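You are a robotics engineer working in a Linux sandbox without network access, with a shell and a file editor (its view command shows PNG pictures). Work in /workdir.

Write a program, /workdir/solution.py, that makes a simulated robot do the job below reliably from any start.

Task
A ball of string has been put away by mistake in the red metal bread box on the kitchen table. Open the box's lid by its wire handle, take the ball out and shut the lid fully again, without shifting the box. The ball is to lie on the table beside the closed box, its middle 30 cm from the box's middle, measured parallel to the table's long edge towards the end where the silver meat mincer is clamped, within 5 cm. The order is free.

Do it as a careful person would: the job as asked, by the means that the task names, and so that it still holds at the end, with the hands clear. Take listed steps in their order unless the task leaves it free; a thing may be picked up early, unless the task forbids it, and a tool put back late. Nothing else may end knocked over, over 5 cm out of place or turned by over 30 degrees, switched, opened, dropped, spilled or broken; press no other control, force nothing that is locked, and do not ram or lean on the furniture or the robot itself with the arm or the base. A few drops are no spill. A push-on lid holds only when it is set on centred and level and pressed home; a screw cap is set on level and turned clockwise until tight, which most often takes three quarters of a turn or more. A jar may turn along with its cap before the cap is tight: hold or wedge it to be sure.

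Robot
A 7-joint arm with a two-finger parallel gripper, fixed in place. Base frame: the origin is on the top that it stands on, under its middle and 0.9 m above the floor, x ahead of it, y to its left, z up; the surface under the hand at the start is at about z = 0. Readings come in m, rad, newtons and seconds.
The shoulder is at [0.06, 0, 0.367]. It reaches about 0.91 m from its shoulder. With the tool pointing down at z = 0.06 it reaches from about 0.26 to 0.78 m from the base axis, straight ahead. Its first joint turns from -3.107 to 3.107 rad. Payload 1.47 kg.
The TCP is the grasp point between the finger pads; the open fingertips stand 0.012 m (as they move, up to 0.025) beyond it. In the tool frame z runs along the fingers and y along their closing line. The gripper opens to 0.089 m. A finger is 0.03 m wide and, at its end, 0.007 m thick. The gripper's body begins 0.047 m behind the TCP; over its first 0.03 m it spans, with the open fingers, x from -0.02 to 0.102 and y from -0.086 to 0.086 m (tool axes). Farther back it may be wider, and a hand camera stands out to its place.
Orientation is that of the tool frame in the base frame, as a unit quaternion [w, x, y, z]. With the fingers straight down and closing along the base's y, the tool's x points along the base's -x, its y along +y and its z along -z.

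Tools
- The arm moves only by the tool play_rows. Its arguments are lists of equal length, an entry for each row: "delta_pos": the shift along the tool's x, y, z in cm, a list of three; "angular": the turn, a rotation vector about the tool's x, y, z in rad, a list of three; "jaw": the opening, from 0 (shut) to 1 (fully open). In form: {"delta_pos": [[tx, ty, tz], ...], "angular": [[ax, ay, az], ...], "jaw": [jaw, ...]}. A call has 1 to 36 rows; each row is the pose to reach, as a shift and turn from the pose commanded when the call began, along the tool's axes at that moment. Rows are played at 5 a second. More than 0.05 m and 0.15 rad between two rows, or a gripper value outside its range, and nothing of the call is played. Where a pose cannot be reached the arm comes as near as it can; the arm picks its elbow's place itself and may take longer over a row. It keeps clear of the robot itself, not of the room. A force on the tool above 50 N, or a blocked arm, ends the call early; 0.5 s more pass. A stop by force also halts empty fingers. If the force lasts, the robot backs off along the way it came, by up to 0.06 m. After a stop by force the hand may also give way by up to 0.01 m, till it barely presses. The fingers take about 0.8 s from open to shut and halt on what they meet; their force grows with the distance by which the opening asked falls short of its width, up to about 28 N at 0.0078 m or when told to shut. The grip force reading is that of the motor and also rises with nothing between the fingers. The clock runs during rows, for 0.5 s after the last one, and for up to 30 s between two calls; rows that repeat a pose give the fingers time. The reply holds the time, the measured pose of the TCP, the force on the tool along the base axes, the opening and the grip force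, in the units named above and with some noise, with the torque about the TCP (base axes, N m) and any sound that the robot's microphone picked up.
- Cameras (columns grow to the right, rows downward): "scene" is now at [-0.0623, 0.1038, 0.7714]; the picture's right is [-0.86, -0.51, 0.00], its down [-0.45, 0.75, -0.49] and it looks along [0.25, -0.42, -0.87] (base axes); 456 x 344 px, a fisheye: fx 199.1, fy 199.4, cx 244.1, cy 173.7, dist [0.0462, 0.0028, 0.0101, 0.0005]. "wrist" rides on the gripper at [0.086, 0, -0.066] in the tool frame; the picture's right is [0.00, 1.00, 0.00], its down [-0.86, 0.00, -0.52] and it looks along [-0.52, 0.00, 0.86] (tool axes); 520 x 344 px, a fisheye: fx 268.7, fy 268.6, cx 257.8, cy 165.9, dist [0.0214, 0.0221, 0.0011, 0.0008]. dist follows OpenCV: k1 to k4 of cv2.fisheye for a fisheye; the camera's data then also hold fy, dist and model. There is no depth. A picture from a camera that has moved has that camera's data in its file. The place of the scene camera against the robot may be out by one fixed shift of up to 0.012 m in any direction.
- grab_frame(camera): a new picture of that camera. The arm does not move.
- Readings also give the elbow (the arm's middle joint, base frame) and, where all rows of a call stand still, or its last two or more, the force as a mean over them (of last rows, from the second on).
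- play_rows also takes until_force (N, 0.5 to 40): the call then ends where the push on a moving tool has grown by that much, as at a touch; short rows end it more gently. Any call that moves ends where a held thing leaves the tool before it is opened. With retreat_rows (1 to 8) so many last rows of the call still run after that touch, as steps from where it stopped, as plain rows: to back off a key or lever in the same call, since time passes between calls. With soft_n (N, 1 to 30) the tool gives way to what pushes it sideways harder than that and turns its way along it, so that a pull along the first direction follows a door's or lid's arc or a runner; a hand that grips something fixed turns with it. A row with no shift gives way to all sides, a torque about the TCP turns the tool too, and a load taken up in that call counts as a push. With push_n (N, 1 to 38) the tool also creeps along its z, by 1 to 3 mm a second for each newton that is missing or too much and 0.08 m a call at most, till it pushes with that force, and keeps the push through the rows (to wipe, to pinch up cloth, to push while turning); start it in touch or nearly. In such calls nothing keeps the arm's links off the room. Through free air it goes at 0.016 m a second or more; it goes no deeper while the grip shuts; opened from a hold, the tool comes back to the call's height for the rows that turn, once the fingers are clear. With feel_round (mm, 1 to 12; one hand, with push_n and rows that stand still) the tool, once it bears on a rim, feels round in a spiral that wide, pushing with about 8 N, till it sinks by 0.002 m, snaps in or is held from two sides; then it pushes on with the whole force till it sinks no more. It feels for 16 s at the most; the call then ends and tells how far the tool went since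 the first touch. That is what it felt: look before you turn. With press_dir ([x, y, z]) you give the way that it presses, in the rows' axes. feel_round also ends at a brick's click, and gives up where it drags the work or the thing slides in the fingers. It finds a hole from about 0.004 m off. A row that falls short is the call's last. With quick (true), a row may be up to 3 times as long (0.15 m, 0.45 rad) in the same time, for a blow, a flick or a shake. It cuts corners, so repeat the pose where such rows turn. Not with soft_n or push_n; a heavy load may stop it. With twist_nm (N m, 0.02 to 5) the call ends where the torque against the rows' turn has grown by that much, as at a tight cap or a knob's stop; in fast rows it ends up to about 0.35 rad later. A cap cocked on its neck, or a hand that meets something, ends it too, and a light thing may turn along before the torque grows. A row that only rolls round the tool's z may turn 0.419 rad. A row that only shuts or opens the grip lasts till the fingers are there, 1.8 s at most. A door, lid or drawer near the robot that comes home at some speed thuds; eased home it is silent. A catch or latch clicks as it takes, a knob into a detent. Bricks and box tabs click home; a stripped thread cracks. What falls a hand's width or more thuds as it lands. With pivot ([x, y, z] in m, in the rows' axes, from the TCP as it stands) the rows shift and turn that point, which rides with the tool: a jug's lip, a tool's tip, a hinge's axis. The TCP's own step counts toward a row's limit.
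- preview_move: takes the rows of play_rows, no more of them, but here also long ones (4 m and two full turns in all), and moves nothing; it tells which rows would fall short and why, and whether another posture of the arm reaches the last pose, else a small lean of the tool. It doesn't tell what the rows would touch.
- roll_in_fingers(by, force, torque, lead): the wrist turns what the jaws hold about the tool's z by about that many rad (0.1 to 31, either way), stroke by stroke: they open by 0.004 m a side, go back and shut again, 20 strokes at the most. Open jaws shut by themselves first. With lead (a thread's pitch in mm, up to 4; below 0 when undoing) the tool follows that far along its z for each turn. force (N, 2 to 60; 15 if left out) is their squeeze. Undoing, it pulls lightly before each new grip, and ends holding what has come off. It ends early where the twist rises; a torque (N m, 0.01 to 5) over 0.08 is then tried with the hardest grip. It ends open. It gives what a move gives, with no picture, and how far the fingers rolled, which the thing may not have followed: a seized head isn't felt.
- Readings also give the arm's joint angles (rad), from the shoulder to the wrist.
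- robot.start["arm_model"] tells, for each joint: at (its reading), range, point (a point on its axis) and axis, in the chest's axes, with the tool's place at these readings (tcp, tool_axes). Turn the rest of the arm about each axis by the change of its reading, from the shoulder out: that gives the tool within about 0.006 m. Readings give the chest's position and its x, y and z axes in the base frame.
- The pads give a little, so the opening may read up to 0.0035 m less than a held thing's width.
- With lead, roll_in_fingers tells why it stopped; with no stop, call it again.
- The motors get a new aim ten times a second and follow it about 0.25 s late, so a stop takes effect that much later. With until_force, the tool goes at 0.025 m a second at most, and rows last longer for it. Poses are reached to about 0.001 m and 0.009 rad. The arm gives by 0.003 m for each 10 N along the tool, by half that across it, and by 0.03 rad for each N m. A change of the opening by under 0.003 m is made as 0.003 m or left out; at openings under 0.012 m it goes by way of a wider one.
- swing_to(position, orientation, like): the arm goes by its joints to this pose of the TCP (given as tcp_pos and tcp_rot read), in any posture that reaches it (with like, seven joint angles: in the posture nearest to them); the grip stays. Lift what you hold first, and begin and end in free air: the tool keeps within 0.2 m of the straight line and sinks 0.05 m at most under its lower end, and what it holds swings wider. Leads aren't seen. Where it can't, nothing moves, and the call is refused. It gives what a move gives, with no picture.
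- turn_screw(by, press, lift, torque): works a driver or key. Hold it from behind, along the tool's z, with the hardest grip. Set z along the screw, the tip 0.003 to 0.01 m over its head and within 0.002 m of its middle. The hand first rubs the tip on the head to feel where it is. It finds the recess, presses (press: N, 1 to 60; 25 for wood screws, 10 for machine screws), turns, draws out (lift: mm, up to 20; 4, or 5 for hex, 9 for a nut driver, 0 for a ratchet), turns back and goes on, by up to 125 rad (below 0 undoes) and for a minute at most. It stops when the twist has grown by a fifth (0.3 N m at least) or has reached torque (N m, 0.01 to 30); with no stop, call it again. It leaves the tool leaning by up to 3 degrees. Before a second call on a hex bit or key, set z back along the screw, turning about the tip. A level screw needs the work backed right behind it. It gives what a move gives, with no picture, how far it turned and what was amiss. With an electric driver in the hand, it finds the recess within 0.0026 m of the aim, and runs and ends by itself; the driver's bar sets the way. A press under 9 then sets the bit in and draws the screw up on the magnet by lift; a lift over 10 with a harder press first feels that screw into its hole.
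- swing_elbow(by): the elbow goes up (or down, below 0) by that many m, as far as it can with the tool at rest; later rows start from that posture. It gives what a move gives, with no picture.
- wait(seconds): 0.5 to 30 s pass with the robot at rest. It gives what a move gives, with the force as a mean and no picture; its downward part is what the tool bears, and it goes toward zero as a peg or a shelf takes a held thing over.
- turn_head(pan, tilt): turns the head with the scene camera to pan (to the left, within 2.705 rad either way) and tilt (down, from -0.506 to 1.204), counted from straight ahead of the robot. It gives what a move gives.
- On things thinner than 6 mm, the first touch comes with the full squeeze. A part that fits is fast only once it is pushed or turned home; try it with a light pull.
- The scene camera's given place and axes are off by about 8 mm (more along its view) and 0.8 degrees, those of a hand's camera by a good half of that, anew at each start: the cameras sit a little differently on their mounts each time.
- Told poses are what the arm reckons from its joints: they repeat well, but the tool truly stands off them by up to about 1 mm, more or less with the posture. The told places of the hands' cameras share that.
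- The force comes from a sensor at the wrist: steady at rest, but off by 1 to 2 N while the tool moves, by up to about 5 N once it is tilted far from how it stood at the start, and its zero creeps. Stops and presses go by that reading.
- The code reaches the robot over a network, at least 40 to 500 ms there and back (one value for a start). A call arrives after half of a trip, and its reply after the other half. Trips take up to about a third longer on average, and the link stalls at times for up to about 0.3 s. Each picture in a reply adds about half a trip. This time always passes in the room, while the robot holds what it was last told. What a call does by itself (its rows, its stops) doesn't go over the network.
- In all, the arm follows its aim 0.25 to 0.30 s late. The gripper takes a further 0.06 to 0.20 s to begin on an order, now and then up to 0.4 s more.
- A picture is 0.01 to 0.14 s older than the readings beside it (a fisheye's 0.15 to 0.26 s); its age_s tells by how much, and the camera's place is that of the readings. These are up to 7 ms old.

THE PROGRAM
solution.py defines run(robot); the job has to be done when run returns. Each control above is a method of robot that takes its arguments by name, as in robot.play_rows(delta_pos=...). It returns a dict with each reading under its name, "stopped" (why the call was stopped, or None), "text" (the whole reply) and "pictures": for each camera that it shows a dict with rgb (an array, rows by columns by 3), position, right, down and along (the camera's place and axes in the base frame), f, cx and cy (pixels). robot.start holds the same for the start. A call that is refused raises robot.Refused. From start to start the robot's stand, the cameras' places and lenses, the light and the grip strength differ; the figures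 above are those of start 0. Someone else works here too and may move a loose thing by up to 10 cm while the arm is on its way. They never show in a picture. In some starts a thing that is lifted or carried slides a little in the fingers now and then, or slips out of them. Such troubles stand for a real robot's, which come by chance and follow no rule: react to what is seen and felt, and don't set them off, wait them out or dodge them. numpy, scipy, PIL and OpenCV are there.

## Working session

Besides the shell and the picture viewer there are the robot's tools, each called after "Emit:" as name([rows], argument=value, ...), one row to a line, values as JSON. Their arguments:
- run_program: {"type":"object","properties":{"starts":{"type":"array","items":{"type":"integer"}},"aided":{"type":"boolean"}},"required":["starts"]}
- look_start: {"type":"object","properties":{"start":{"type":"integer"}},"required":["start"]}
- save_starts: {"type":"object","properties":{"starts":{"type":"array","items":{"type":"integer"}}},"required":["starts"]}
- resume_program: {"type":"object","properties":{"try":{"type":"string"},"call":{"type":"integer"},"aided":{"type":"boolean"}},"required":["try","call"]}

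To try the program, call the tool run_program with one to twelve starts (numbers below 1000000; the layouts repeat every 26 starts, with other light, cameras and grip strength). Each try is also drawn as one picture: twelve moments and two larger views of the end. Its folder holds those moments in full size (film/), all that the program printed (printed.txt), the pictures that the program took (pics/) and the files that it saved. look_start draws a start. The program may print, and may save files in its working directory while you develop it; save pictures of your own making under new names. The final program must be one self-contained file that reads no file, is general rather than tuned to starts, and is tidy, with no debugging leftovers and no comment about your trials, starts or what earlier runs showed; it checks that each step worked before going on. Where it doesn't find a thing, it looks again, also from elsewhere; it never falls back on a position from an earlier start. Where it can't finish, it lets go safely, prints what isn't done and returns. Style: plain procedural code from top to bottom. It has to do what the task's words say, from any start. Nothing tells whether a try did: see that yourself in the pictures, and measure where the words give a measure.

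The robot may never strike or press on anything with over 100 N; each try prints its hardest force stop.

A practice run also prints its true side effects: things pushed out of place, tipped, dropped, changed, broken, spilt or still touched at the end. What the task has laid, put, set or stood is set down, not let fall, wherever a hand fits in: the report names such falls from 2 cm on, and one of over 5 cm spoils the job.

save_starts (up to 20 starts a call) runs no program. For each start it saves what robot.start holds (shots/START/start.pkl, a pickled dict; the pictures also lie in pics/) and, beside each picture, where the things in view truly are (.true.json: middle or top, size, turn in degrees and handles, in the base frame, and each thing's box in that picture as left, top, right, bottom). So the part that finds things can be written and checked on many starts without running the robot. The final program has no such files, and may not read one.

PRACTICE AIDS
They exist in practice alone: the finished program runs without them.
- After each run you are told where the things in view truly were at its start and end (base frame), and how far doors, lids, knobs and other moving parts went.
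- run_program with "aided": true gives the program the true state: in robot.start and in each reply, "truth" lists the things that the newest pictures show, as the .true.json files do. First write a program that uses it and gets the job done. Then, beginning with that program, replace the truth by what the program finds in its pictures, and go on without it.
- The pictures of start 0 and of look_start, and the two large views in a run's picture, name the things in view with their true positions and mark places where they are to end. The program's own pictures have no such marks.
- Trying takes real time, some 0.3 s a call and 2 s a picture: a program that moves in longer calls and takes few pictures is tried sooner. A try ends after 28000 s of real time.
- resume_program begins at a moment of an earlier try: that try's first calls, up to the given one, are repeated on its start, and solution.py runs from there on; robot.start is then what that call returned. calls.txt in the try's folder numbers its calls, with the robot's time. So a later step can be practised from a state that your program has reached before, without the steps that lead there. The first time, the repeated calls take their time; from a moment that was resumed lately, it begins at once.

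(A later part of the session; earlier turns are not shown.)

```bash
cd /workdir && cat runs/007_start10/trace.txt | cut -c1-210
```

```text
do_job []
  move True t 1.4 uvz [ 0.374 -0.212  0.429] F [0.0, -0.2, 0.2] w 0.0887 q [-0.71 -0.34  0.1   2.09  0.03  1.39  2.52]   
  survey [[dict,dict]]
    find_box [[dict,dict]]
      move True t 5.4 uvz [ 0.205 -0.503  0.43 ] F [-0.2, 0.2, 0.1] w 0.0887 q [-1.03  0.16 -0.3   1.55  0.05  1.43  2.32]   {'rest': 3}
      look [] -> view0 lid 0.0 cpu 0.0
      fit_box [[view0],[ 0.4241 -0.6941  2.3562  0.    ],False,[25,18,12,6]] -> [[ 0.3991 -0.6858  2.3546  0.0001],[-0.     -0.0007  0.0029  0.0038  0.0029  0.0018],1.000] lid 0.0 cpu 0.1
    find_box  -> True lid 0.0 cpu 0.1
    move True t 9.0 uvz [ 0.17 -0.    0.28] F [0.0, -0.1, 0.1] w 0.0887 q [-1.    0.45 -0.25  1.61  0.17  1.02  2.62]   {'rest': 3}
    look [] -> view1 lid 0.0 cpu 0.0
    fit_box [[view0,view1],[ 0.3991 -0.6858  2.3546  0.0001],False,[14,10,6,3]] -> [[ 0.4019 -0.6843  2.3559  0.    ],[0.0012 0.001  0.0038 0.0041 0.0056 0.0009],1.000] lid 0.0 cpu 0.1
    move True t 12.8 uvz [0.22 0.   0.38] F [0.2, -0.3, -0.2] w 0.0887 q [-1.07  0.16 -0.2   1.74  0.13  1.09  1.82]   {'rest': 3}
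    look [] -> view2 lid 0.0 cpu 0.0
    fit_box [[view0,view1,view2],[ 0.4019 -0.6843  2.3559  0.    ],False,[14,10,6,3]] -> [[ 0.4009 -0.6823  2.3592  0.    ],[ 0.0007 -0.0006  0.0026  0.0046  0.0084 -0.0018],1.000] lid 0.0 cpu 0.1
    move True t 16.6 uvz [0.2  0.06 0.33] F [0.7, -0.2, -0.2] w 0.0887 q [-1.22  0.25 -0.16  1.82  0.32  0.8   0.79]   {'rest': 3}
    look [] -> view3 lid 0.0 cpu 0.0
    fit_box [[view0,view1,view2,view3],[ 0.4009 -0.6823  2.3592  0.    ],False,[14,10,6,3]] -> [[ 0.4001 -0.6826  2.3563 -0.0002],[ 0.0002 -0.0011  0.0026  0.0044  0.0084  0.0006],1.000] lid 0.0 cpu 0.1
  survey  -> True lid 0.0 cpu 0.5
  find_goal []
    table_direction [view0] -> [-0.701   0.7132  0.    ] lid 0.0 cpu 0.1
  find_goal  -> [ 0.1587 -0.4375  0.0258] lid 0.0 cpu 0.1
  open_lid []
    move True t 19.2 uvz [0.2  0.06 0.33] F [0.6, -0.2, -0.1] w 0.0887 q [-1.22  0.25 -0.16  1.82  0.32  0.8   0.79]   {'rest': 3}
    lean_elbow None t 21.3 uvz [0.2   0.059 0.33 ] F [0.7, -0.5, -0.2] w 0.0887 q [-0.63  0.35 -0.83  1.8   0.6   0.89  0.62]   
    move True t 24.7 uvz [0.25  0.    0.103] F [1.2, -0.6, -0.3] w 0.0264 q [-0.88  0.54 -0.46  2.24  2.16  0.63 -0.88]   {'rest': 3}
    look [] -> view4 lid 0.0 cpu 0.0
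    fit_box [[view0,view1,view2,view3],[ 0.4001 -0.6826  2.3563 -0.0002],False,[5,3,3]] -> [[ 0.4002 -0.6826  2.3565 -0.0006],[ 0.     -0.0014  0.0029  0.0042  0.0088  0.0006],1.000] lid 0.0 cpu 0.1
    take_wire []
      move True t 28.8 uvz [ 0.209 -0.     0.061] F [1.3, -0.7, -0.2] w 0.0261 q [-0.87  0.73 -0.42  2.07  2.25  0.64 -0.88]   {'step': 0.01, 'until_force': 5}
      move True t 30.3 uvz [ 0.209 -0.     0.061] F [1.6, -0.2, 0.0] w 0.0081 q [-0.87  0.73 -0.42  2.08  2.25  0.64 -0.88]   
    take_wire  -> True lid 0.0 cpu 0.0
    turn_lid [75.000]
      move True t 33.8 uvz [ 0.185 -0.     0.125] F [0.2, 2.4, -3.7] w 0.0081 q [-0.83  0.6  -0.41  2.02  1.83  0.44 -0.45]   {'rest': 2}
      move True t 37.2 uvz [ 0.139 -0.     0.179] F [-0.4, 2.1, -0.3] w 0.0081 q [-0.72  0.59 -0.5   1.91  1.3   0.44  0.13]   {'rest': 2}
      move True t 40.6 uvz [ 0.079 -0.     0.213] F [-0.2, -0.1, 0.6] w 0.0081 q [-0.66  0.73 -0.64  1.62  0.97  0.65  0.55]   {'rest': 2}
      move True t 44.0 uvz [0.015 0.    0.227] F [-1.0, -1.3, 1.1] w 0.0081 q [-0.77  0.98 -0.66  1.12  0.82  0.94  0.84]   {'rest': 2}
    turn_lid  -> True lid 75.0 cpu 0.0
    move True t 45.6 uvz [0.015 0.    0.227] F [0.6, -0.4, 0.0] w 0.0264 q [-0.77  0.98 -0.66  1.12  0.82  0.94  0.84]   
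    move True t 47.8 uvz [0.035 0.001 0.283] F [0.7, -0.5, -0.1] w 0.0264 q [-0.73  0.84 -0.7   1.21  0.77  1.    0.84]   {'step': 0.02, 'rest': 3}
  open_lid  -> True lid 75.0 cpu 0.2
  lay_ball [True]
    search_ball [True]
      look_inside []
        move True t 52.2 uvz [0.181 0.    0.26 ] F [0.9, -0.3, 0.3] w 0.0887 q [-0.31  0.62 -1.1   1.84  0.88  0.92  2.14]   {'rest': 3}
        look [] -> view5 lid 75.0 cpu 0.0
        fit_box [[view5],[ 0.4002 -0.6826  2.3565 -0.0006],True,[3]] -> [[ 0.4018 -0.6838  2.3572 -0.0013],[ 0.     -0.0014  0.0029  0.0042  0.0088  0.0006],1.000] lid 75.0 cpu 0.0
        fit_box [[view5],[ 0.4002 -0.6826  2.3565 -0.0006],True,[25,18,12,6]] -> [[ 0.4018 -0.6838  2.3573 -0.0013],[ 0.     -0.0014  0.0029  0.0042  0.0088  0.0006],1.000] lid 75.0 cpu 0.0
      look_inside  -> view5 lid 75.0 cpu 0.1
      see_ball [view5] -> [ 0.3763 -0.6584  0.0354] lid 75.0 cpu 0.1
    search_ball  -> [ 0.3763 -0.6584  0.0354] lid 75.0 cpu 0.1
    find_goal []
    find_goal  -> [ 0.1588 -0.4375  0.0254] lid 75.0 cpu 0.0
    take_ball [[ 0.3763 -0.6584  0.0354]]
      choose_grasp [[ 0.3763 -0.6584  0.0354]] -> [63,0] lid 75.0 cpu 0.0
      move True t 55.7 uvz [ 0.107 -0.     0.178] F [1.0, -0.6, 0.0] w 0.0887 q [-0.52  0.8  -0.81  1.73  1.27  0.68  1.91]   {'step': 0.02, 'rest': 3}
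      look [] -> view6 lid 75.0 cpu 0.0
      see_ball [view6] -> [ 0.3779 -0.6604  0.0354] lid 75.0 cpu 0.0
      choose_grasp [[ 0.3779 -0.6604  0.0354]] -> [58,0] lid 75.0 cpu 0.0
      move True t 59.0 uvz [ 0.069 -0.     0.095] F [1.3, -0.4, -0.1] w 0.0887 q [-0.64  1.02 -0.66  1.55  1.55  0.58  1.73]   {'step': 0.02, 'rest': 3}
      look [] -> view7 lid 75.0 cpu 0.0
      see_ball [view7] -> [ 0.3794 -0.6637  0.0354] lid 75.0 cpu 0.0
      move True t 63.2 uvz [0.033 0.002 0.043] F [0.8, -0.4, -0.1] w 0.0887 q [-0.71  1.23 -0.61  1.3   1.54  0.56  1.81]   {'step': 0.01, 'until_force': 5}
      move True t 65.5 uvz [0.033 0.002 0.044] F [0.8, -0.6, -0.2] w 0.056 q [-0.71  1.23 -0.61  1.31  1.54  0.56  1.81]   
    take_ball  -> 58 lid 75.0 cpu 0.2
    carry_ball [58,[ 0.1588 -0.4375  0.0254]]
      move True t 67.1 uvz [0.033 0.002 0.052] F [0.6, -0.4, -0.6] w 0.056 q [-0.71  1.21 -0.62  1.32  1.53  0.57  1.81]   {'step': 0.003}
      move True t 73.5 uvz [ 0.349 -0.003  0.042] F [1.3, -0.5, -0.4] w 0.056 q [-0.68  0.66 -0.69  2.39  2.09  0.69  0.76]   {'step': 0.012}
      move False t 75.7 uvz [ 0.349 -0.003  0.033] F [1.3, -0.7, 0.3] w 0.056 q [-0.69  0.69 -0.68  2.38  2.11  0.7   0.74] stopped in row 6: the force on the tool changed by as much as was asked; the commanded
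      move True t 77.3 uvz [ 0.349 -0.003  0.033] F [1.2, -0.5, -0.1] w 0.0887 q [-0.69  0.69 -0.68  2.38  2.11  0.7   0.74]   
      move True t 79.5 uvz [ 0.35  -0.003  0.153] F [1.0, -0.7, 0.0] w 0.0887 q [-0.56  0.22 -0.81  2.51  1.63  0.43  1.09]   {'step': 0.02}
    carry_ball  -> True lid 75.0 cpu 0.0
    search_ball [False]
      move True t 82.1 uvz [0.33 0.   0.28] F [-0.2, -0.4, -0.2] w 0.0887 q [-0.38  0.04 -0.97  2.15  0.05  0.96  2.55]   {'rest': 3}
      look [] -> view8 lid 75.0 cpu 0.0
      see_ball [view8] -> [ 0.1537 -0.4351  0.0254] lid 75.0 cpu 0.0
    search_ball  -> [ 0.1537 -0.4351  0.0254] lid 75.0 cpu 0.1
    find_goal []
    find_goal  -> [ 0.1588 -0.4375  0.0254] lid 75.0 cpu 0.0
  lay_ball  -> True lid 75.0 cpu 0.4
  shut_lid []
    look_inside []
      move True t 85.7 uvz [0.18 0.   0.26] F [0.3, -0.1, 0.0] w 0.0887 q [-0.54  0.45 -0.79  1.86  0.62  0.8   2.28]   {'rest': 3}
      look [] -> view9 lid 75.0 cpu 0.0
      fit_box [[view9],[ 0.4002 -0.6826  2.3565 -0.0006],True,[3]] -> [[ 0.4021 -0.6838  2.3583 -0.0011],[ 0.     -0.0014  0.0029  0.0042  0.0088  0.0006],1.000] lid 75.0 cpu 0.0
      fit_box [[view9],[ 0.4002 -0.6826  2.3565 -0.0006],True,[25,18,12,6]] -> [[ 0.402  -0.6838  2.3582 -0.0011],[ 0.     -0.0014  0.0029  0.0042  0.0088  0.0006],1.000] lid 75.0 cpu 0.0
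    look_inside  -> view9 lid 75.0 cpu 0.1
    aim_at_wire []
      move True t 91.1 uvz [0.201 0.06  0.33 ] F [0.6, -0.6, -0.3] w 0.0887 q [-0.82  0.29 -0.6   1.81  0.49  0.84  0.69]   {'rest': 3}
      lean_elbow None t 92.7 uvz [0.2  0.06 0.33] F [0.9, -0.4, -0.3] w 0.0887 q [-0.58  0.38 -0.9   1.79  0.63  0.9   0.61]   
      move True t 95.6 uvz [ 0.034 -0.     0.281] F [0.4, -0.6, -0.2] w 0.0267 q [-0.73  0.84 -0.7   1.21  0.77  0.99  0.84]   {'rest': 3}
      look [] -> view10 lid 75.0 cpu 0.0
      lid_angle [view10,75.000] -> 75.200 lid 75.0 cpu 0.0
      move True t 97.6 uvz [ 0.027 -0.     0.262] F [0.9, -0.3, 0.0] w 0.0267 q [-0.75  0.88 -0.68  1.18  0.78  0.97  0.84]   
    aim_at_wire  -> True lid 75.2 cpu 0.0
    take_wire []
      move True t 100.1 uvz [0.014 0.    0.227] F [0.7, -0.5, 0.3] w 0.0267 q [-0.78  0.97 -0.64  1.13  0.8   0.93  0.85]   {'step': 0.01, 'until_force': 5}
      move True t 101.7 uvz [0.014 0.    0.227] F [0.7, -0.5, 0.3] w 0.0081 q [-0.78  0.97 -0.64  1.12  0.8   0.94  0.84]   
    take_wire  -> True lid 75.2 cpu 0.0
    turn_lid [3.000]
      move True t 105.0 uvz [0.08  0.    0.213] F [2.7, -3.0, 1.5] w 0.0081 q [-0.67  0.72 -0.63  1.63  0.99  0.64  0.53]   {'rest': 2}
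      move True t 108.4 uvz [ 0.141 -0.     0.176] F [1.4, -0.9, 0.7] w 0.0081 q [-0.74  0.59 -0.48  1.91  1.31  0.43  0.11]   {'rest': 2}
      move True t 111.8 uvz [0.186 0.    0.122] F [0.6, 1.4, 0.3] w 0.0075 q [-0.85  0.6  -0.38  2.02  1.87  0.43 -0.49]   {'rest': 2}
      move True t 114.7 uvz [ 0.207 -0.     0.072] F [2.9, 0.1, 0.2] w 0.0075 q [-0.88  0.7  -0.4   2.07  2.2   0.59 -0.84]   {'rest': 2}
    turn_lid  -> True lid 3.0 cpu 0.0
    press_lid_home []
      move False t 118.8 uvz [ 0.209 -0.     0.061] F [1.9, -0.3, 1.0] w 0.0075 q [-0.89  0.72 -0.41  2.08  2.26  0.65 -0.9 ] stopped in row 15: the force on the tool changed by as much as was asked; the comman
    press_lid_home  -> True lid 0.0 cpu 0.0
    move True t 120.3 uvz [ 0.209 -0.     0.061] F [1.6, -0.6, 0.1] w 0.0264 q [-0.89  0.72 -0.41  2.08  2.26  0.65 -0.9 ]   
    move True t 122.8 uvz [ 0.253 -0.001  0.104] F [1.2, -0.6, 0.2] w 0.0264 q [-0.88  0.53 -0.46  2.26  2.18  0.64 -0.91]   {'step': 0.02, 'rest': 3}
    look [] -> view11 lid 0.0 cpu 0.0
    lid_angle [view11,0.000] -> -0.200 lid 0.0 cpu 0.0
  shut_lid  -> True lid -0.2 cpu 0.2
  lay_ball [False]
    search_ball [False]
      move True t 128.1 uvz [ 0.329 -0.001  0.281] F [-0.3, 0.0, 0.1] w 0.0887 q [-0.19  0.07 -1.16  2.14  0.08  0.97  2.53]   {'rest': 3}
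      look [] -> view12 lid -0.2 cpu 0.0
      see_ball [view12] -> [ 0.1537 -0.4348  0.0254] lid -0.2 cpu 0.0
    search_ball  -> [ 0.1537 -0.4348  0.0254] lid -0.2 cpu 0.1
    find_goal []
    find_goal  -> [ 0.1588 -0.4375  0.0254] lid -0.2 cpu 0.0
  lay_ball  -> True lid -0.2 cpu 0.1
  move True t 130.6 uvz [ 0.329 -0.001  0.281] F [0.0, 0.0, 0.3] w 0.0887 q [-0.19  0.07 -1.16  2.15  0.08  0.97  2.53]   {'rest': 3}
do_job  -> [] lid -0.2 cpu 1.4
```

View /workdir/runs/007_start10/film.png

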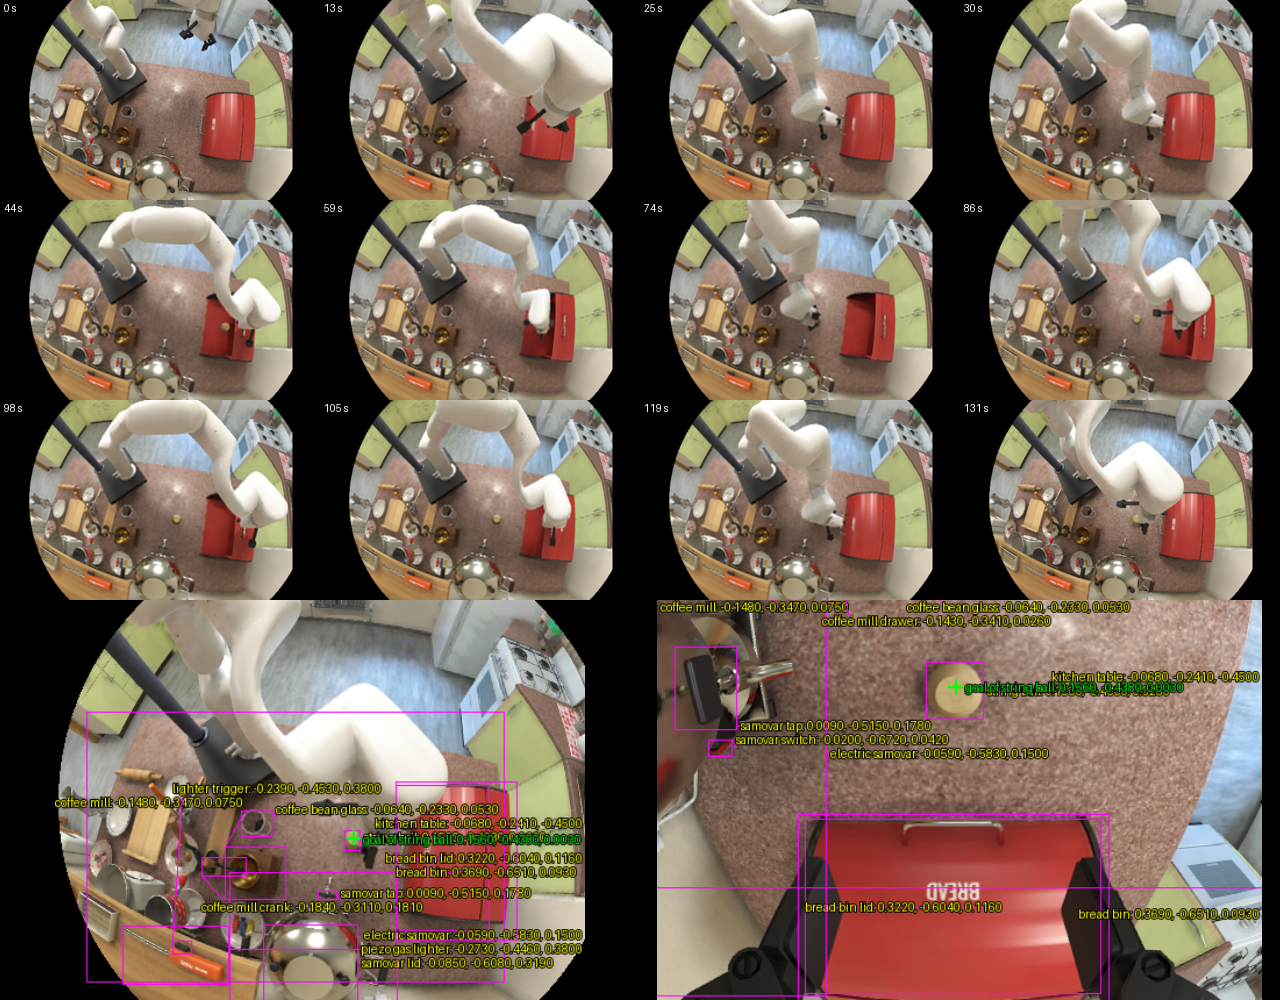

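Emit:
run_program(starts=[11,12,13,14,15,16,17,18,19,20,21,22])

```text
start 11: the program ran to its end; ended at 143 s after 64 calls; force stops 0; side effects: none; picture: runs/008_start11/film.png
truly, at the start (base frame, m): bread bin lid middle [0.286, -0.569, 0.116], turned to -0.0 degrees (shut 0.0, open 78.0); kitchen table middle [-0.104, -0.205, -0.45], turned -135.0 degrees; samovar tap middle [-0.027, -0.479, 0.178], turned to 0.0 degrees (shut 0.0, open 90.0); bread bin middle [0.333, -0.616, 0.093], turned -135.0 degrees
truly, at the end (base frame, m): bread bin lid middle [0.286, -0.569, 0.116], turned to -0.0 degrees (shut 0.0, open 78.0); string ball middle [0.122, -0.401, 0.026], turned -135.0 degrees; kitchen table middle [-0.104, -0.205, -0.45], turned -135.0 degrees; samovar tap middle [-0.027, -0.479, 0.178], turned to 0.0 degrees (shut 0.0, open 90.0); samovar lid middle [-0.12, -0.573, 0.319], turned 135.0 degrees; electric samovar middle [-0.095, -0.547, 0.15], turned 135.0 degrees; samovar switch middle [-0.056, -0.637, 0.042], turned to -12.0 degrees (shut -12.0, open 12.0); bread bin middle [0.333, -0.616, 0.093], turned -135.0 degrees; coffee mill crank middle [-0.219, -0.276, 0.181], turned to -0.0 degrees (shut 0.0, open 360.0); coffee bean glass middle [-0.099, -0.198, 0.053], turned -135.0 degrees; coffee mill middle [-0.184, -0.311, 0.075], turned 135.0 degrees; coffee mill drawer middle [-0.179, -0.306, 0.026], slid to -0.0 (shut 0.0, open 0.082); lighter trigger middle [-0.275, -0.417, 0.38], slid to -0.0 (shut 0.0, open 0.007); piezo gas lighter middle [-0.308, -0.411, 0.38], turned 135.0 degrees
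truly, parts that move: bread bin lid turns from 0 (shut) to 78 (open) degrees: -0 at the start, -0 to 76.2 on the way, -0 at the end; samovar tap turns from 0 (shut) to 90 (open) degrees: 0 at the start, 0 to 0 on the way, 0 at the end; samovar switch turns from -12 (shut) to 12 (open) degrees: -12 at the start, -12 to -12 on the way, -12 at the end; coffee mill drawer slides from 0 (shut) to 82 (open) mm: -0 at the start, -0 to -0 on the way, -0 at the end; coffee mill crank turns from 0 (shut) to 360 (open) degrees: -0 at the start, -0 to -0 on the way, -0 at the end; lighter trigger slides from 0 (shut) to 7 (open) mm: -0 at the start, -0 to -0 on the way, -0 at the end
Done: the ball lies at its place and the lid is shut.

start 12: the program ran to its end; ended at 118 s after 64 calls; force stops 0; side effects: none; picture: runs/008_start12/film.png
truly, at the start (base frame, m): bread bin lid middle [0.321, -0.604, 0.116], turned to -0.0 degrees (shut 0.0, open 78.0); kitchen table middle [-0.068, -0.241, -0.45], turned -135.0 degrees; lighter trigger middle [-0.239, -0.453, 0.38], slid to -0.0 (shut 0.0, open 0.007); piezo gas lighter middle [-0.273, -0.446, 0.38], turned 135.0 degrees; samovar lid middle [-0.085, -0.608, 0.319], turned 135.0 degrees; samovar tap middle [0.008, -0.515, 0.178], turned to 0.0 degrees (shut 0.0, open 90.0); coffee mill crank middle [-0.184, -0.311, 0.181], turned to -0.0 degrees (shut 0.0, open 360.0); electric samovar middle [-0.059, -0.583, 0.15], turned 135.0 degrees; nutcracker lever middle [-0.252, -0.209, 0.163], turned to 0.2 degrees (shut 0.0, open 66.0); coffee mill middle [-0.148, -0.346, 0.075], turned 135.0 degrees; coffee mill drawer middle [-0.143, -0.341, 0.026], slid to -0.0 (shut 0.0, open 0.082); sifter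 crank middle [-0.367, -0.268, 0.117], turned to 0.0 degrees (shut 0.0, open 360.0); coffee bean glass middle [-0.064, -0.233, 0.053], turned -135.0 degrees; yellow wrapped sweet middle [-0.279, -0.485, 0.011], turned -137.0 degrees; blue wrapped sweet middle [-0.297, -0.467, 0.011], turned -131.0 degrees; sweet dish middle [-0.297, -0.467, 0.011], turned 176.0 degrees
truly, at the end (base frame, m): bread bin lid middle [0.321, -0.604, 0.116], turned to -0.0 degrees (shut 0.0, open 78.0); string ball middle [0.157, -0.436, 0.026], turned -135.0 degrees; kitchen table middle [-0.068, -0.241, -0.45], turned -135.0 degrees; samovar tap middle [0.008, -0.515, 0.178], turned to 0.0 degrees (shut 0.0, open 90.0); samovar lid middle [-0.085, -0.608, 0.319], turned 135.0 degrees; electric samovar middle [-0.059, -0.583, 0.15], turned 135.0 degrees; samovar switch middle [-0.021, -0.672, 0.042], turned to -12.0 degrees (shut -12.0, open 12.0); bread bin middle [0.368, -0.651, 0.093], turned -135.0 degrees; coffee mill crank middle [-0.184, -0.311, 0.181], turned to -0.0 degrees (shut 0.0, open 360.0); coffee bean glass middle [-0.064, -0.233, 0.053], turned -135.0 degrees; coffee mill middle [-0.148, -0.346, 0.075], turned 135.0 degrees; coffee mill drawer middle [-0.143, -0.341, 0.026], slid to -0.0 (shut 0.0, open 0.082)
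truly, parts that move: bread bin lid turns from 0 (shut) to 78 (open) degrees: -0 at the start, -0 to 76.8 on the way, -0 at the end; lighter trigger slides from 0 (shut) to 7 (open) mm: -0 at the start, -0 to -0 on the way, -0 at the end; samovar tap turns from 0 (shut) to 90 (open) degrees: 0 at the start, 0 to 0 on the way, 0 at the end; coffee mill crank turns from 0 (shut) to 360 (open) degrees: -0 at the start, -0 to -0 on the way, -0 at the end; nutcracker lever turns from 0 (shut) to 66 (open) degrees: 0.2 at the start, 0.2 to 0.2 on the way, 0.2 at the end; coffee mill drawer slides from 0 (shut) to 82 (open) mm: -0 at the start, -0 to -0 on the way, -0 at the end; sifter crank turns from 0 (shut) to 360 (open) degrees: 0 at the start, 0 to 0 on the way, 0 at the end; samovar switch turns from -12 (shut) to 12 (open) degrees: -12 at the start, -12 to -12 on the way, -12 at the end
Done: the ball lies at its place and the lid is shut.

start 13: the program ran to its end; ended at 113 s after 56 calls; force stops 0; side effects: none; picture: runs/008_start13/film.png
truly, at the start (base frame, m): bread bin lid middle [0.286, -0.569, 0.116], turned to -0.0 degrees (shut 0.0, open 78.0); kitchen table middle [-0.104, -0.205, -0.45], turned -135.0 degrees; samovar lid middle [-0.12, -0.573, 0.319], turned 135.0 degrees; piezo gas lighter middle [-0.308, -0.411, 0.38], turned 135.0 degrees; lighter trigger middle [-0.275, -0.418, 0.38], slid to -0.0 (shut 0.0, open 0.007); samovar tap middle [-0.027, -0.479, 0.178], turned to 0.0 degrees (shut 0.0, open 90.0); coffee mill crank middle [-0.219, -0.276, 0.181], turned to -0.0 degrees (shut 0.0, open 360.0); electric samovar middle [-0.095, -0.547, 0.15], turned 135.0 degrees; coffee mill middle [-0.184, -0.311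, 0.075], turned 135.0 degrees; long match box middle [-0.464, -0.272, 0.381], turned 135.0 degrees; nutcracker lever middle [-0.287, -0.174, 0.163], turned to 0.2 degrees (shut 0.0, open 66.0); yellow wrapped sweet middle [-0.314, -0.45, 0.011], turned -137.0 degrees; coffee bean glass middle [-0.099, -0.198, 0.053], turned -135.0 degrees; blue wrapped sweet middle [-0.332, -0.431, 0.011], turned -131.0 degrees; sweet dish middle [-0.332, -0.431, 0.011], turned 176.0 degrees; sugar canister middle [-0.41, -0.369, 0.728], turned 128.0 degrees
truly, at the end (base frame, m): bread bin lid middle [0.286, -0.569, 0.116], turned to -0.0 degrees (shut 0.0, open 78.0); string ball middle [0.119, -0.399, 0.026], turned -135.0 degrees; kitchen table middle [-0.104, -0.205, -0.45], turned -135.0 degrees; samovar tap middle [-0.027, -0.479, 0.178], turned to 0.0 degrees (shut 0.0, open 90.0); samovar lid middle [-0.12, -0.573, 0.319], turned 135.0 degrees; electric samovar middle [-0.095, -0.547, 0.15], turned 135.0 degrees; samovar switch middle [-0.056, -0.637, 0.042], turned to -12.0 degrees (shut -12.0, open 12.0); bread bin middle [0.333, -0.616, 0.093], turned -135.0 degrees; coffee mill crank middle [-0.219, -0.276, 0.181], turned to -0.0 degrees (shut 0.0, open 360.0); coffee bean glass middle [-0.099, -0.198, 0.053], turned -135.0 degrees; coffee mill middle [-0.184, -0.311, 0.075], turned 135.0 degrees; coffee mill drawer middle [-0.178, -0.306, 0.026], slid to -0.0 (shut 0.0, open 0.082); piezo gas lighter middle [-0.308, -0.411, 0.38], turned 135.0 degrees
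truly, parts that move: bread bin lid turns from 0 (shut) to 78 (open) degrees: -0 at the start, -0 to 75.1 on the way, -0 at the end; lighter trigger slides from 0 (shut) to 7 (open) mm: -0 at the start, -0 to -0 on the way, -0 at the end; samovar tap turns from 0 (shut) to 90 (open) degrees: 0 at the start, 0 to 0 on the way, 0 at the end; coffee mill crank turns from 0 (shut) to 360 (open) degrees: -0 at the start, -0 to -0 on the way, -0 at the end; nutcracker lever turns from 0 (shut) to 66 (open) degrees: 0.2 at the start, 0.2 to 0.2 on the way, 0.2 at the end; samovar switch turns from -12 (shut) to 12 (open) degrees: -12 at the start, -12 to -12 on the way, -12 at the end; coffee mill drawer slides from 0 (shut) to 82 (open) mm: -0 at the start, -0 to -0 on the way, -0 at the end
Done: the ball lies at its place and the lid is shut.

start 14: the program ran to its end; ended at 116 s after 56 calls; force stops 0; side effects: none; picture: runs/008_start14/film.png
truly, at the start (base frame, m): bread bin lid middle [0.322, -0.604, 0.116], turned to -0.0 degrees (shut 0.0, open 78.0); kitchen table middle [-0.068, -0.241, -0.45], turned -135.0 degrees
truly, at the end (base frame, m): bread bin lid middle [0.322, -0.604, 0.116], turned to -0.0 degrees (shut 0.0, open 78.0); string ball middle [0.157, -0.439, 0.026], turned -135.0 degrees; kitchen table middle [-0.068, -0.241, -0.45], turned -135.0 degrees; samovar tap middle [0.009, -0.515, 0.178], turned to 0.0 degrees (shut 0.0, open 90.0); electric samovar middle [-0.059, -0.583, 0.15], turned 135.0 degrees; samovar switch middle [-0.02, -0.672, 0.042], turned to -12.0 degrees (shut -12.0, open 12.0); bread bin middle [0.369, -0.651, 0.093], turned -135.0 degrees; coffee mill crank middle [-0.184,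 -0.311, 0.181], turned to -0.0 degrees (shut 0.0, open 360.0); coffee bean glass middle [-0.064, -0.233, 0.053], turned -135.0 degrees; coffee mill middle [-0.148, -0.347, 0.075], turned 135.0 degrees; coffee mill drawer middle [-0.143, -0.341, 0.026], slid to -0.0 (shut 0.0, open 0.082); piezo gas lighter middle [-0.273, -0.446, 0.38], turned 135.0 degrees
truly, parts that move: bread bin lid turns from 0 (shut) to 78 (open) degrees: -0 at the start, -0 to 76.6 on the way, -0 at the end; samovar tap turns from 0 (shut) to 90 (open) degrees: 0 at the start, 0 to 0 on the way, 0 at the end; samovar switch turns from -12 (shut) to 12 (open) degrees: -12 at the start, -12 to -12 on the way, -12 at the end; coffee mill drawer slides from 0 (shut) to 82 (open) mm: -0 at the start, -0 to -0 on the way, -0 at the end; coffee mill crank turns from 0 (shut) to 360 (open) degrees: -0 at the start, -0 to -0 on the way, -0 at the end
Done: the ball lies at its place and the lid is shut.

start 15: the program ran to its end; ended at 117 s after 64 calls; force stops 0; side effects: none; picture: runs/008_start15/film.png
truly, at the start (base frame, m): bread bin lid middle [0.286, -0.569, 0.116], turned to -0.0 degrees (shut 0.0, open 78.0); kitchen table middle [-0.104, -0.205, -0.45], turned -135.0 degrees
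truly, at the end (base frame, m): bread bin lid middle [0.286, -0.569, 0.116], turned to -0.0 degrees (shut 0.0, open 78.0); string ball middle [0.118, -0.403, 0.026], turned -135.0 degrees; kitchen table middle [-0.104, -0.205, -0.45], turned -135.0 degrees; samovar tap middle [-0.027, -0.479, 0.178], turned to 0.0 degrees (shut 0.0, open 90.0); electric samovar middle [-0.095, -0.547, 0.15], turned 135.0 degrees; samovar switch middle [-0.056, -0.637, 0.042], turned to -12.0 degrees (shut -12.0, open 12.0); bread bin middle [0.333, -0.616, 0.093], turned -135.0 degrees; coffee mill crank middle [-0.219, -0.276, 0.181], turned to -0.0 degrees (shut 0.0, open 360.0); coffee bean glass middle [-0.099, -0.198, 0.053], turned -135.0 degrees; coffee mill middle [-0.184, -0.311, 0.075], turned 135.0 degrees; coffee mill drawer middle [-0.178, -0.306, 0.026], slid to -0.0 (shut 0.0, open 0.082); piezo gas lighter middle [-0.308, -0.411, 0.38], turned 135.0 degrees
truly, parts that move: bread bin lid turns from 0 (shut) to 78 (open) degrees: -0 at the start, -0 to 76.9 on the way, -0 at the end; samovar tap turns from 0 (shut) to 90 (open) degrees: 0 at the start, 0 to 0 on the way, 0 at the end; samovar switch turns from -12 (shut) to 12 (open) degrees: -12 at the start, -12 to -12 on the way, -12 at the end; coffee mill drawer slides from 0 (shut) to 82 (open) mm: -0 at the start, -0 to -0 on the way, -0 at the end; coffee mill crank turns from 0 (shut) to 360 (open) degrees: -0 at the start, -0 to -0 on the way, -0 at the end
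Done: the ball lies at its place and the lid is shut.

start 16: the program ran to its end; ended at 144 s after 64 calls; force stops 0; side effects: none; picture: runs/008_start16/film.png
truly, at the start (base frame, m): bread bin lid middle [0.322, -0.604, 0.116], turned to -0.0 degrees (shut 0.0, open 78.0); kitchen table middle [-0.068, -0.241, -0.45], turned -135.0 degrees; samovar lid middle [-0.085, -0.608, 0.319], turned 135.0 degrees; samovar tap middle [0.009, -0.515, 0.178], turned to 0.0 degrees (shut 0.0, open 90.0); piezo gas lighter middle [-0.273, -0.446, 0.38], turned 135.0 degrees; lighter trigger middle [-0.239, -0.453, 0.38], slid to -0.0 (shut 0.0, open 0.007); electric samovar middle [-0.059, -0.583, 0.15], turned 135.0 degrees; coffee mill crank middle [-0.184, -0.311, 0.181], turned to -0.0 degrees (shut 0.0, open 360.0); coffee mill middle [-0.148, -0.347, 0.075], turned 135.0 degrees
truly, at the end (base frame, m): bread bin lid middle [0.322, -0.604, 0.116], turned to -0.0 degrees (shut 0.0, open 78.0); string ball middle [0.157, -0.438, 0.026], turned -135.0 degrees; kitchen table middle [-0.068, -0.241, -0.45], turned -135.0 degrees; samovar tap middle [0.009, -0.515, 0.178], turned to 0.0 degrees (shut 0.0, open 90.0); samovar lid middle [-0.085, -0.608, 0.319], turned 135.0 degrees; electric samovar middle [-0.059, -0.583, 0.15], turned 135.0 degrees; samovar switch middle [-0.02, -0.672, 0.042], turned to -12.0 degrees (shut -12.0, open 12.0); bread bin middle [0.369, -0.651, 0.093], turned -135.0 degrees; coffee mill crank middle [-0.184, -0.311, 0.181], turned to -0.0 degrees (shut 0.0, open 360.0); coffee bean glass middle [-0.064, -0.233, 0.053], turned -135.0 degrees; coffee mill middle [-0.148, -0.347, 0.075], turned 135.0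 degrees; coffee mill drawer middle [-0.143, -0.341, 0.026], slid to -0.0 (shut 0.0, open 0.082); lighter trigger middle [-0.239, -0.453, 0.38], slid to -0.0 (shut 0.0, open 0.007); piezo gas lighter middle [-0.273, -0.446, 0.38], turned 135.0 degrees
truly, parts that move: bread bin lid turns from 0 (shut) to 78 (open) degrees: -0 at the start, -0 to 77.9 on the way, -0 at the end; samovar tap turns from 0 (shut) to 90 (open) degrees: 0 at the start, 0 to 0 on the way, 0 at the end; lighter trigger slides from 0 (shut) to 7 (open) mm: -0 at the start, -0 to -0 on the way, -0 at the end; coffee mill crank turns from 0 (shut) to 360 (open) degrees: -0 at the start, -0 to -0 on the way, -0 at the end; samovar switch turns from -12 (shut) to 12 (open) degrees: -12 at the start, -12 to -12 on the way, -12 at the end; coffee mill drawer slides from 0 (shut) to 82 (open) mm: -0 at the start, -0 to -0 on the way, -0 at the end
Done: the ball lies at its place and the lid is shut.

start 17: the program ran to its end; ended at 116 s after 56 calls; force stops 0; side effects: none; picture: runs/008_start17/film.png
truly, at the start (base frame, m): bread bin lid middle [0.286, -0.569, 0.116], turned to -0.0 degrees (shut 0.0, open 78.0); kitchen table middle [-0.104, -0.205, -0.45], turned -135.0 degrees; samovar tap middle [-0.027, -0.479, 0.178], turned to 0.0 degrees (shut 0.0, open 90.0); samovar lid middle [-0.12, -0.573, 0.319], turned 135.0 degrees; coffee mill crank middle [-0.219, -0.276, 0.181], turned to -0.0 degrees (shut 0.0, open 360.0); electric samovar middle [-0.095, -0.547, 0.15], turned 135.0 degrees; coffee mill middle [-0.184, -0.311, 0.075], turned 135.0 degrees; coffee bean glass middle [-0.099, -0.198, 0.053], turned -135.0 degrees; coffee mill drawer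 middle [-0.179, -0.306, 0.026], slid to -0.0 (shut 0.0, open 0.082); samovar switch middle [-0.056, -0.637, 0.042], turned to -12.0 degrees (shut -12.0, open 12.0)
truly, at the end (base frame, m): bread bin lid middle [0.286, -0.569, 0.116], turned to -0.0 degrees (shut 0.0, open 78.0); string ball middle [0.12, -0.4, 0.026], turned -135.0 degrees; kitchen table middle [-0.104, -0.205, -0.45], turned -135.0 degrees; samovar tap middle [-0.027, -0.479, 0.178], turned to 0.0 degrees (shut 0.0, open 90.0); samovar lid middle [-0.12, -0.573, 0.319], turned 135.0 degrees; electric samovar middle [-0.095, -0.547, 0.15], turned 135.0 degrees; samovar switch middle [-0.056, -0.637, 0.042], turned to -12.0 degrees (shut -12.0, open 12.0); bread bin middle [0.333, -0.616, 0.093], turned -135.0 degrees; coffee mill crank middle [-0.219, -0.276, 0.181], turned to -0.0 degrees (shut 0.0, open 360.0); coffee bean glass middle [-0.099, -0.198, 0.053], turned -135.0 degrees; coffee mill middle [-0.184, -0.311, 0.075], turned 135.0 degrees; coffee mill drawer middle [-0.179, -0.306, 0.026], slid to -0.0 (shut 0.0, open 0.082)
truly, parts that move: bread bin lid turns from 0 (shut) to 78 (open) degrees: -0 at the start, -0 to 74.9 on the way, -0 at the end; samovar tap turns from 0 (shut) to 90 (open) degrees: 0 at the start, 0 to 0 on the way, 0 at the end; coffee mill crank turns from 0 (shut) to 360 (open) degrees: -0 at the start, -0 to -0 on the way, -0 at the end; coffee mill drawer slides from 0 (shut) to 82 (open) mm: -0 at the start, -0 to -0 on the way, -0 at the end; samovar switch turns from -12 (shut) to 12 (open) degrees: -12 at the start, -12 to -12 on the way, -12 at the end
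Done: the ball lies at its place and the lid is shut.

start 18: the program ran to its end; ended at 133 s after 56 calls; force stops 0; side effects: none; picture: runs/008_start18/film.png
truly, at the start (base frame, m): bread bin lid middle [0.322, -0.604, 0.116], turned to -0.0 degrees (shut 0.0, open 78.0); kitchen table middle [-0.068, -0.241, -0.45], turned -135.0 degrees; lighter trigger middle [-0.239, -0.453, 0.38], slid to -0.0 (shut 0.0, open 0.007); piezo gas lighter middle [-0.273, -0.446, 0.38], turned 135.0 degrees; coffee mill crank middle [-0.184, -0.311, 0.181], turned to -0.0 degrees (shut 0.0, open 360.0); samovar lid middle [-0.085, -0.608, 0.319], turned 135.0 degrees; samovar tap middle [0.009, -0.515, 0.178], turned to 0.0 degrees (shut 0.0, open 90.0); nutcracker lever middle [-0.252, -0.209, 0.163], turned to 0.2 degrees (shut 0.0, open 66.0); coffee mill middle [-0.148, -0.347, 0.075], turned 135.0 degrees; coffee mill drawer middle [-0.143, -0.341, 0.026], slid to -0.0 (shut 0.0, open 0.082); sifter crank middle [-0.367, -0.268, 0.117], turned to 0.0 degrees (shut 0.0, open 360.0); coffee bean glass middle [-0.064, -0.233, 0.053], turned -135.0 degrees; electric samovar middle [-0.059, -0.583, 0.15], turned 135.0 degrees; flour sifter middle [-0.437, -0.338, 0.095], turned 135.0 degrees; garlic press lever middle [-0.277, -0.03, 0.16], turned to 0.1 degrees (shut 0.0, open 84.0)
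truly, at the end (base frame, m): bread bin lid middle [0.322, -0.604, 0.116], turned to -0.0 degrees (shut 0.0, open 78.0); string ball middle [0.152, -0.434, 0.026], turned -135.0 degrees; kitchen table middle [-0.068, -0.241, -0.45], turned -135.0 degrees; samovar tap middle [0.009, -0.515, 0.178], turned to 0.0 degrees (shut 0.0, open 90.0); samovar lid middle [-0.085, -0.608, 0.319], turned 135.0 degrees; electric samovar middle [-0.059, -0.583, 0.15], turned 135.0 degrees; samovar switch middle [-0.02, -0.672, 0.042], turned to -12.0 degrees (shut -12.0, open 12.0); bread bin middle [0.369, -0.651, 0.093], turned -135.0 degrees; coffee mill crank middle [-0.184, -0.311, 0.181], turned to -0.0 degrees (shut 0.0, open 360.0); coffee bean glass middle [-0.064, -0.233, 0.053], turned -135.0 degrees; coffee mill middle [-0.148, -0.347, 0.075], turned 135.0 degrees; coffee mill drawer middle [-0.143, -0.341, 0.026], slid to -0.0 (shut 0.0, open 0.082); lighter trigger middle [-0.239, -0.453, 0.38], slid to -0.0 (shut 0.0, open 0.007); piezo gas lighter middle [-0.273, -0.446, 0.38], turned 135.0 degrees
truly, parts that move: bread bin lid turns from 0 (shut) to 78 (open) degrees: -0 at the start, -0 to 75 on the way, -0 at the end; lighter trigger slides from 0 (shut) to 7 (open) mm: -0 at the start, -0 to -0 on the way, -0 at the end; coffee mill crank turns from 0 (shut) to 360 (open) degrees: -0 at the start, -0 to -0 on the way, -0 at the end; samovar tap turns from 0 (shut) to 90 (open) degrees: 0 at the start, 0 to 0 on the way, 0 at the end; nutcracker lever turns from 0 (shut) to 66 (open) degrees: 0.2 at the start, 0.2 to 0.2 on the way, 0.2 at the end; coffee mill drawer slides from 0 (shut) to 82 (open) mm: -0 at the start, -0 to -0 on the way, -0 at the end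; sifter crank turns from 0 (shut) to 360 (open) degrees: 0 at the start, 0 to 0 on the way, 0 at the end; garlic press lever turns from 0 (shut) to 84 (open) degrees: 0.1 at the start, 0.1 to 0.1 on the way, 0.1 at the end
Done: the ball lies at its place and the lid is shut.

start 19: the program ran to its end; ended at 114 s after 56 calls; force stops 0; side effects: none; picture: runs/008_start19/film.png
truly, at the start (base frame, m): bread bin lid middle [0.286, -0.569, 0.116], turned to -0.0 degrees (shut 0.0, open 78.0); kitchen table middle [-0.104, -0.205, -0.45], turned -135.0 degrees; samovar tap middle [-0.027, -0.479, 0.178], turned to 0.0 degrees (shut 0.0, open 90.0); bread bin middle [0.333, -0.616, 0.093], turned -135.0 degrees
truly, at the end (base frame, m): bread bin lid middle [0.286, -0.569, 0.116], turned to -0.0 degrees (shut 0.0, open 78.0); string ball middle [0.113, -0.404, 0.026], turned -135.0 degrees; kitchen table middle [-0.104, -0.205, -0.45], turned -135.0 degrees; samovar tap middle [-0.027, -0.479, 0.178], turned to 0.0 degrees (shut 0.0, open 90.0); samovar lid middle [-0.12, -0.573, 0.319], turned 135.0 degrees; electric samovar middle [-0.095, -0.547, 0.15], turned 135.0 degrees; samovar switch middle [-0.056, -0.637, 0.042], turned to -12.0 degrees (shut -12.0, open 12.0); bread bin middle [0.333, -0.616, 0.093], turned -135.0 degrees; coffee mill crank middle [-0.219, -0.276, 0.181], turned to -0.0 degrees (shut 0.0, open 360.0); coffee bean glass middle [-0.099, -0.198, 0.053], turned -135.0 degrees; coffee mill middle [-0.184, -0.311, 0.075], turned 135.0 degrees; coffee mill drawer middle [-0.179, -0.306, 0.026], slid to -0.0 (shut 0.0, open 0.082); piezo gas lighter middle [-0.308, -0.411, 0.38], turned 135.0 degrees
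truly, parts that move: bread bin lid turns from 0 (shut) to 78 (open) degrees: -0 at the start, -0 to 74.9 on the way, -0 at the end; samovar tap turns from 0 (shut) to 90 (open) degrees: 0 at the start, 0 to 0 on the way, 0 at the end; samovar switch turns from -12 (shut) to 12 (open) degrees: -12 at the start, -12 to -12 on the way, -12 at the end; coffee mill crank turns from 0 (shut) to 360 (open) degrees: -0 at the start, -0 to -0 on the way, -0 at the end; coffee mill drawer slides from 0 (shut) to 82 (open) mm: -0 at the start, -0 to -0 on the way, -0 at the end
Done: the ball lies at its place and the lid is shut.

start 20: the program ran to its end; ended at 123 s after 64 calls; force stops 0; side effects: none; picture: runs/008_start20/film.png
truly, at the start (base frame, m): bread bin lid middle [0.322, -0.604, 0.116], turned to -0.0 degrees (shut 0.0, open 78.0); kitchen table middle [-0.068, -0.241, -0.45], turned -135.0 degrees; samovar lid middle [-0.085, -0.608, 0.319], turned 135.0 degrees; samovar tap middle [0.009, -0.515, 0.178], turned to 0.0 degrees (shut 0.0, open 90.0); piezo gas lighter middle [-0.273, -0.446, 0.38], turned 135.0 degrees; electric samovar middle [-0.059, -0.583, 0.15], turned 135.0 degrees; coffee mill crank middle [-0.184, -0.311, 0.181], turned to -0.0 degrees (shut 0.0, open 360.0); coffee mill middle [-0.148, -0.347, 0.075], turned 135.0 degrees; coffee bean glass middle [-0.064, -0.233, 0.053], turned -135.0 degrees
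truly, at the end (base frame, m): bread bin lid middle [0.322, -0.604, 0.116], turned to -0.0 degrees (shut 0.0, open 78.0); string ball middle [0.156, -0.438, 0.026], turned -135.0 degrees; kitchen table middle [-0.068, -0.241, -0.45], turned -135.0 degrees; samovar tap middle [0.009, -0.515, 0.178], turned to 0.0 degrees (shut 0.0, open 90.0); samovar lid middle [-0.085, -0.608, 0.319], turned 135.0 degrees; electric samovar middle [-0.059, -0.583, 0.15], turned 135.0 degrees; samovar switch middle [-0.02, -0.672, 0.042], turned to -12.0 degrees (shut -12.0, open 12.0); bread bin middle [0.369, -0.651, 0.093], turned -135.0 degrees; coffee bean glass middle [-0.064, -0.233, 0.053], turned -135.0 degrees; coffee mill middle [-0.148, -0.347, 0.075], turned 135.0 degrees; coffee mill drawer middle [-0.143, -0.341, 0.026], slid to -0.0 (shut 0.0, open 0.082); piezo gas lighter middle [-0.273, -0.446, 0.38], turned 135.0 degrees
truly, parts that move: bread bin lid turns from 0 (shut) to 78 (open) degrees: -0 at the start, -0 to 77.1 on the way, -0 at the end; samovar tap turns from 0 (shut) to 90 (open) degrees: 0 at the start, 0 to 0 on the way, 0 at the end; coffee mill crank turns from 0 (shut) to 360 (open) degrees: -0 at the start, -0 to -0 on the way, -0 at the end; clock pendulum turns from -20 (shut) to 20 (open) degrees: 0 at the start, 0 to 0 on the way, 0 at the end; samovar switch turns from -12 (shut) to 12 (open) degrees: -12 at the start, -12 to -12 on the way, -12 at the end; coffee mill drawer slides from 0 (shut) to 82 (open) mm: -0 at the start, -0 to -0 on the way, -0 at the end
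Done: the ball lies at its place and the lid is shut.

start 21: the program ran to its end; ended at 159 s after 73 calls; force stops 0; side effects: none; picture: runs/008_start21/film.png
truly, at the start (base frame, m): bread bin lid middle [0.286, -0.569, 0.116], turned to -0.0 degrees (shut 0.0, open 78.0); kitchen table middle [-0.104, -0.205, -0.45], turned -135.0 degrees; samovar lid middle [-0.12, -0.573, 0.319], turned 135.0 degrees; samovar tap middle [-0.027, -0.479, 0.178], turned to 0.0 degrees (shut 0.0, open 90.0); piezo gas lighter middle [-0.308, -0.411, 0.38], turned 135.0 degrees; electric samovar middle [-0.095, -0.547, 0.15], turned 135.0 degrees; coffee mill crank middle [-0.219, -0.276, 0.181], turned to -0.0 degrees (shut 0.0, open 360.0); coffee mill middle [-0.184, -0.311, 0.075], turned 135.0 degrees; electric samovar plug middle [-0.097, -0.818, 0.12], turned 135.0 degrees; coffee bean glass middle [-0.099, -0.198, 0.053], turned -135.0 degrees; yellow wrapped sweet middle [-0.314, -0.45, 0.011], turned -137.0 degrees; nutcracker lever middle [-0.287, -0.174, 0.163], turned to 0.2 degrees (shut 0.0, open 66.0); flour canister middle [-0.307, -0.481, 0.735], turned 140.0 degrees
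truly, at the end (base frame, m): bread bin lid middle [0.286, -0.569, 0.116], turned to -0.0 degrees (shut 0.0, open 78.0); string ball middle [0.12, -0.402, 0.026], turned -135.0 degrees; kitchen table middle [-0.104, -0.205, -0.45], turned -135.0 degrees; samovar tap middle [-0.027, -0.479, 0.178], turned to 0.0 degrees (shut 0.0, open 90.0); samovar lid middle [-0.12, -0.573, 0.319], turned 135.0 degrees; electric samovar middle [-0.095, -0.547, 0.15], turned 135.0 degrees; samovar switch middle [-0.056, -0.637, 0.042], turned to -12.0 degrees (shut -12.0, open 12.0); bread bin middle [0.333, -0.616, 0.093], turned -135.0 degrees; coffee mill crank middle [-0.219, -0.276, 0.181], turned to -0.0 degrees (shut 0.0, open 360.0); coffee bean glass middle [-0.099, -0.198, 0.053], turned -135.0 degrees; coffee mill middle [-0.184, -0.311, 0.075], turned 135.0 degrees; coffee mill drawer middle [-0.178, -0.306, 0.026], slid to -0.0 (shut 0.0, open 0.082)
truly, parts that move: bread bin lid turns from 0 (shut) to 78 (open) degrees: -0 at the start, -0 to 78 on the way, -0 at the end; samovar tap turns from 0 (shut) to 90 (open) degrees: 0 at the start, 0 to 0 on the way, 0 at the end; coffee mill crank turns from 0 (shut) to 360 (open) degrees: -0 at the start, -0 to -0 on the way, -0 at the end; nutcracker lever turns from 0 (shut) to 66 (open) degrees: 0.2 at the start, 0.2 to 0.2 on the way, 0.2 at the end; samovar switch turns from -12 (shut) to 12 (open) degrees: -12 at the start, -12 to -12 on the way, -12 at the end; coffee mill drawer slides from 0 (shut) to 82 (open) mm: -0 at the start, -0 to -0 on the way, -0 at the end
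Done: the ball lies at its place and the lid is shut.

start 22: the program ran to its end; ended at 116 s after 56 calls; force stops 0; side effects: none; picture: runs/008_start22/film.png
truly, at the start (base frame, m): bread bin lid middle [0.322, -0.604, 0.116], turned to -0.0 degrees (shut 0.0, open 78.0); kitchen table middle [-0.068, -0.241, -0.45], turned -135.0 degrees; samovar tap middle [0.009, -0.515, 0.178], turned to 0.0 degrees (shut 0.0, open 90.0); samovar lid middle [-0.085, -0.608, 0.319], turned 135.0 degrees; lighter trigger middle [-0.239, -0.453, 0.38], slid to -0.0 (shut 0.0, open 0.007); piezo gas lighter middle [-0.273, -0.446, 0.38], turned 135.0 degrees; electric samovar middle [-0.059, -0.583, 0.15], turned 135.0 degrees; coffee mill crank middle [-0.184, -0.311, 0.181], turned to -0.0 degrees (shut 0.0, open 360.0); bread bin middle [0.369, -0.651, 0.093], turned -135.0 degrees
truly, at the end (base frame, m): bread bin lid middle [0.322, -0.604, 0.116], turned to -0.0 degrees (shut 0.0, open 78.0); string ball middle [0.153, -0.439, 0.026], turned -135.0 degrees; kitchen table middle [-0.068, -0.241, -0.45], turned -135.0 degrees; samovar tap middle [0.009, -0.515, 0.178], turned to 0.0 degrees (shut 0.0, open 90.0); samovar lid middle [-0.085, -0.608, 0.319], turned 135.0 degrees; electric samovar middle [-0.059, -0.583, 0.15], turned 135.0 degrees; samovar switch middle [-0.02, -0.672, 0.042], turned to -12.0 degrees (shut -12.0, open 12.0); bread bin middle [0.369, -0.651, 0.093], turned -135.0 degrees; coffee mill crank middle [-0.184, -0.311, 0.181], turned to -0.0 degrees (shut 0.0, open 360.0); coffee bean glass middle [-0.064, -0.233, 0.053], turned -135.0 degrees; coffee mill middle [-0.148, -0.347, 0.075], turned 135.0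 degrees; coffee mill drawer middle [-0.143, -0.341, 0.026], slid to -0.0 (shut 0.0, open 0.082); lighter trigger middle [-0.239, -0.453, 0.38], slid to -0.0 (shut 0.0, open 0.007); piezo gas lighter middle [-0.273, -0.446, 0.38], turned 135.0 degrees
truly, parts that move: bread bin lid turns from 0 (shut) to 78 (open) degrees: -0 at the start, -0 to 75 on the way, -0 at the end; samovar tap turns from 0 (shut) to 90 (open) degrees: 0 at the start, 0 to 0 on the way, 0 at the end; lighter trigger slides from 0 (shut) to 7 (open) mm: -0 at the start, -0 to -0 on the way, -0 at the end; coffee mill crank turns from 0 (shut) to 360 (open) degrees: -0 at the start, -0 to -0 on the way, -0 at the end; samovar switch turns from -12 (shut) to 12 (open) degrees: -12 at the start, -12 to -12 on the way, -12 at the end; coffee mill drawer slides from 0 (shut) to 82 (open) mm: -0 at the start, -0 to -0 on the way, -0 at the end
Done: the ball lies at its place and the lid is shut.
```

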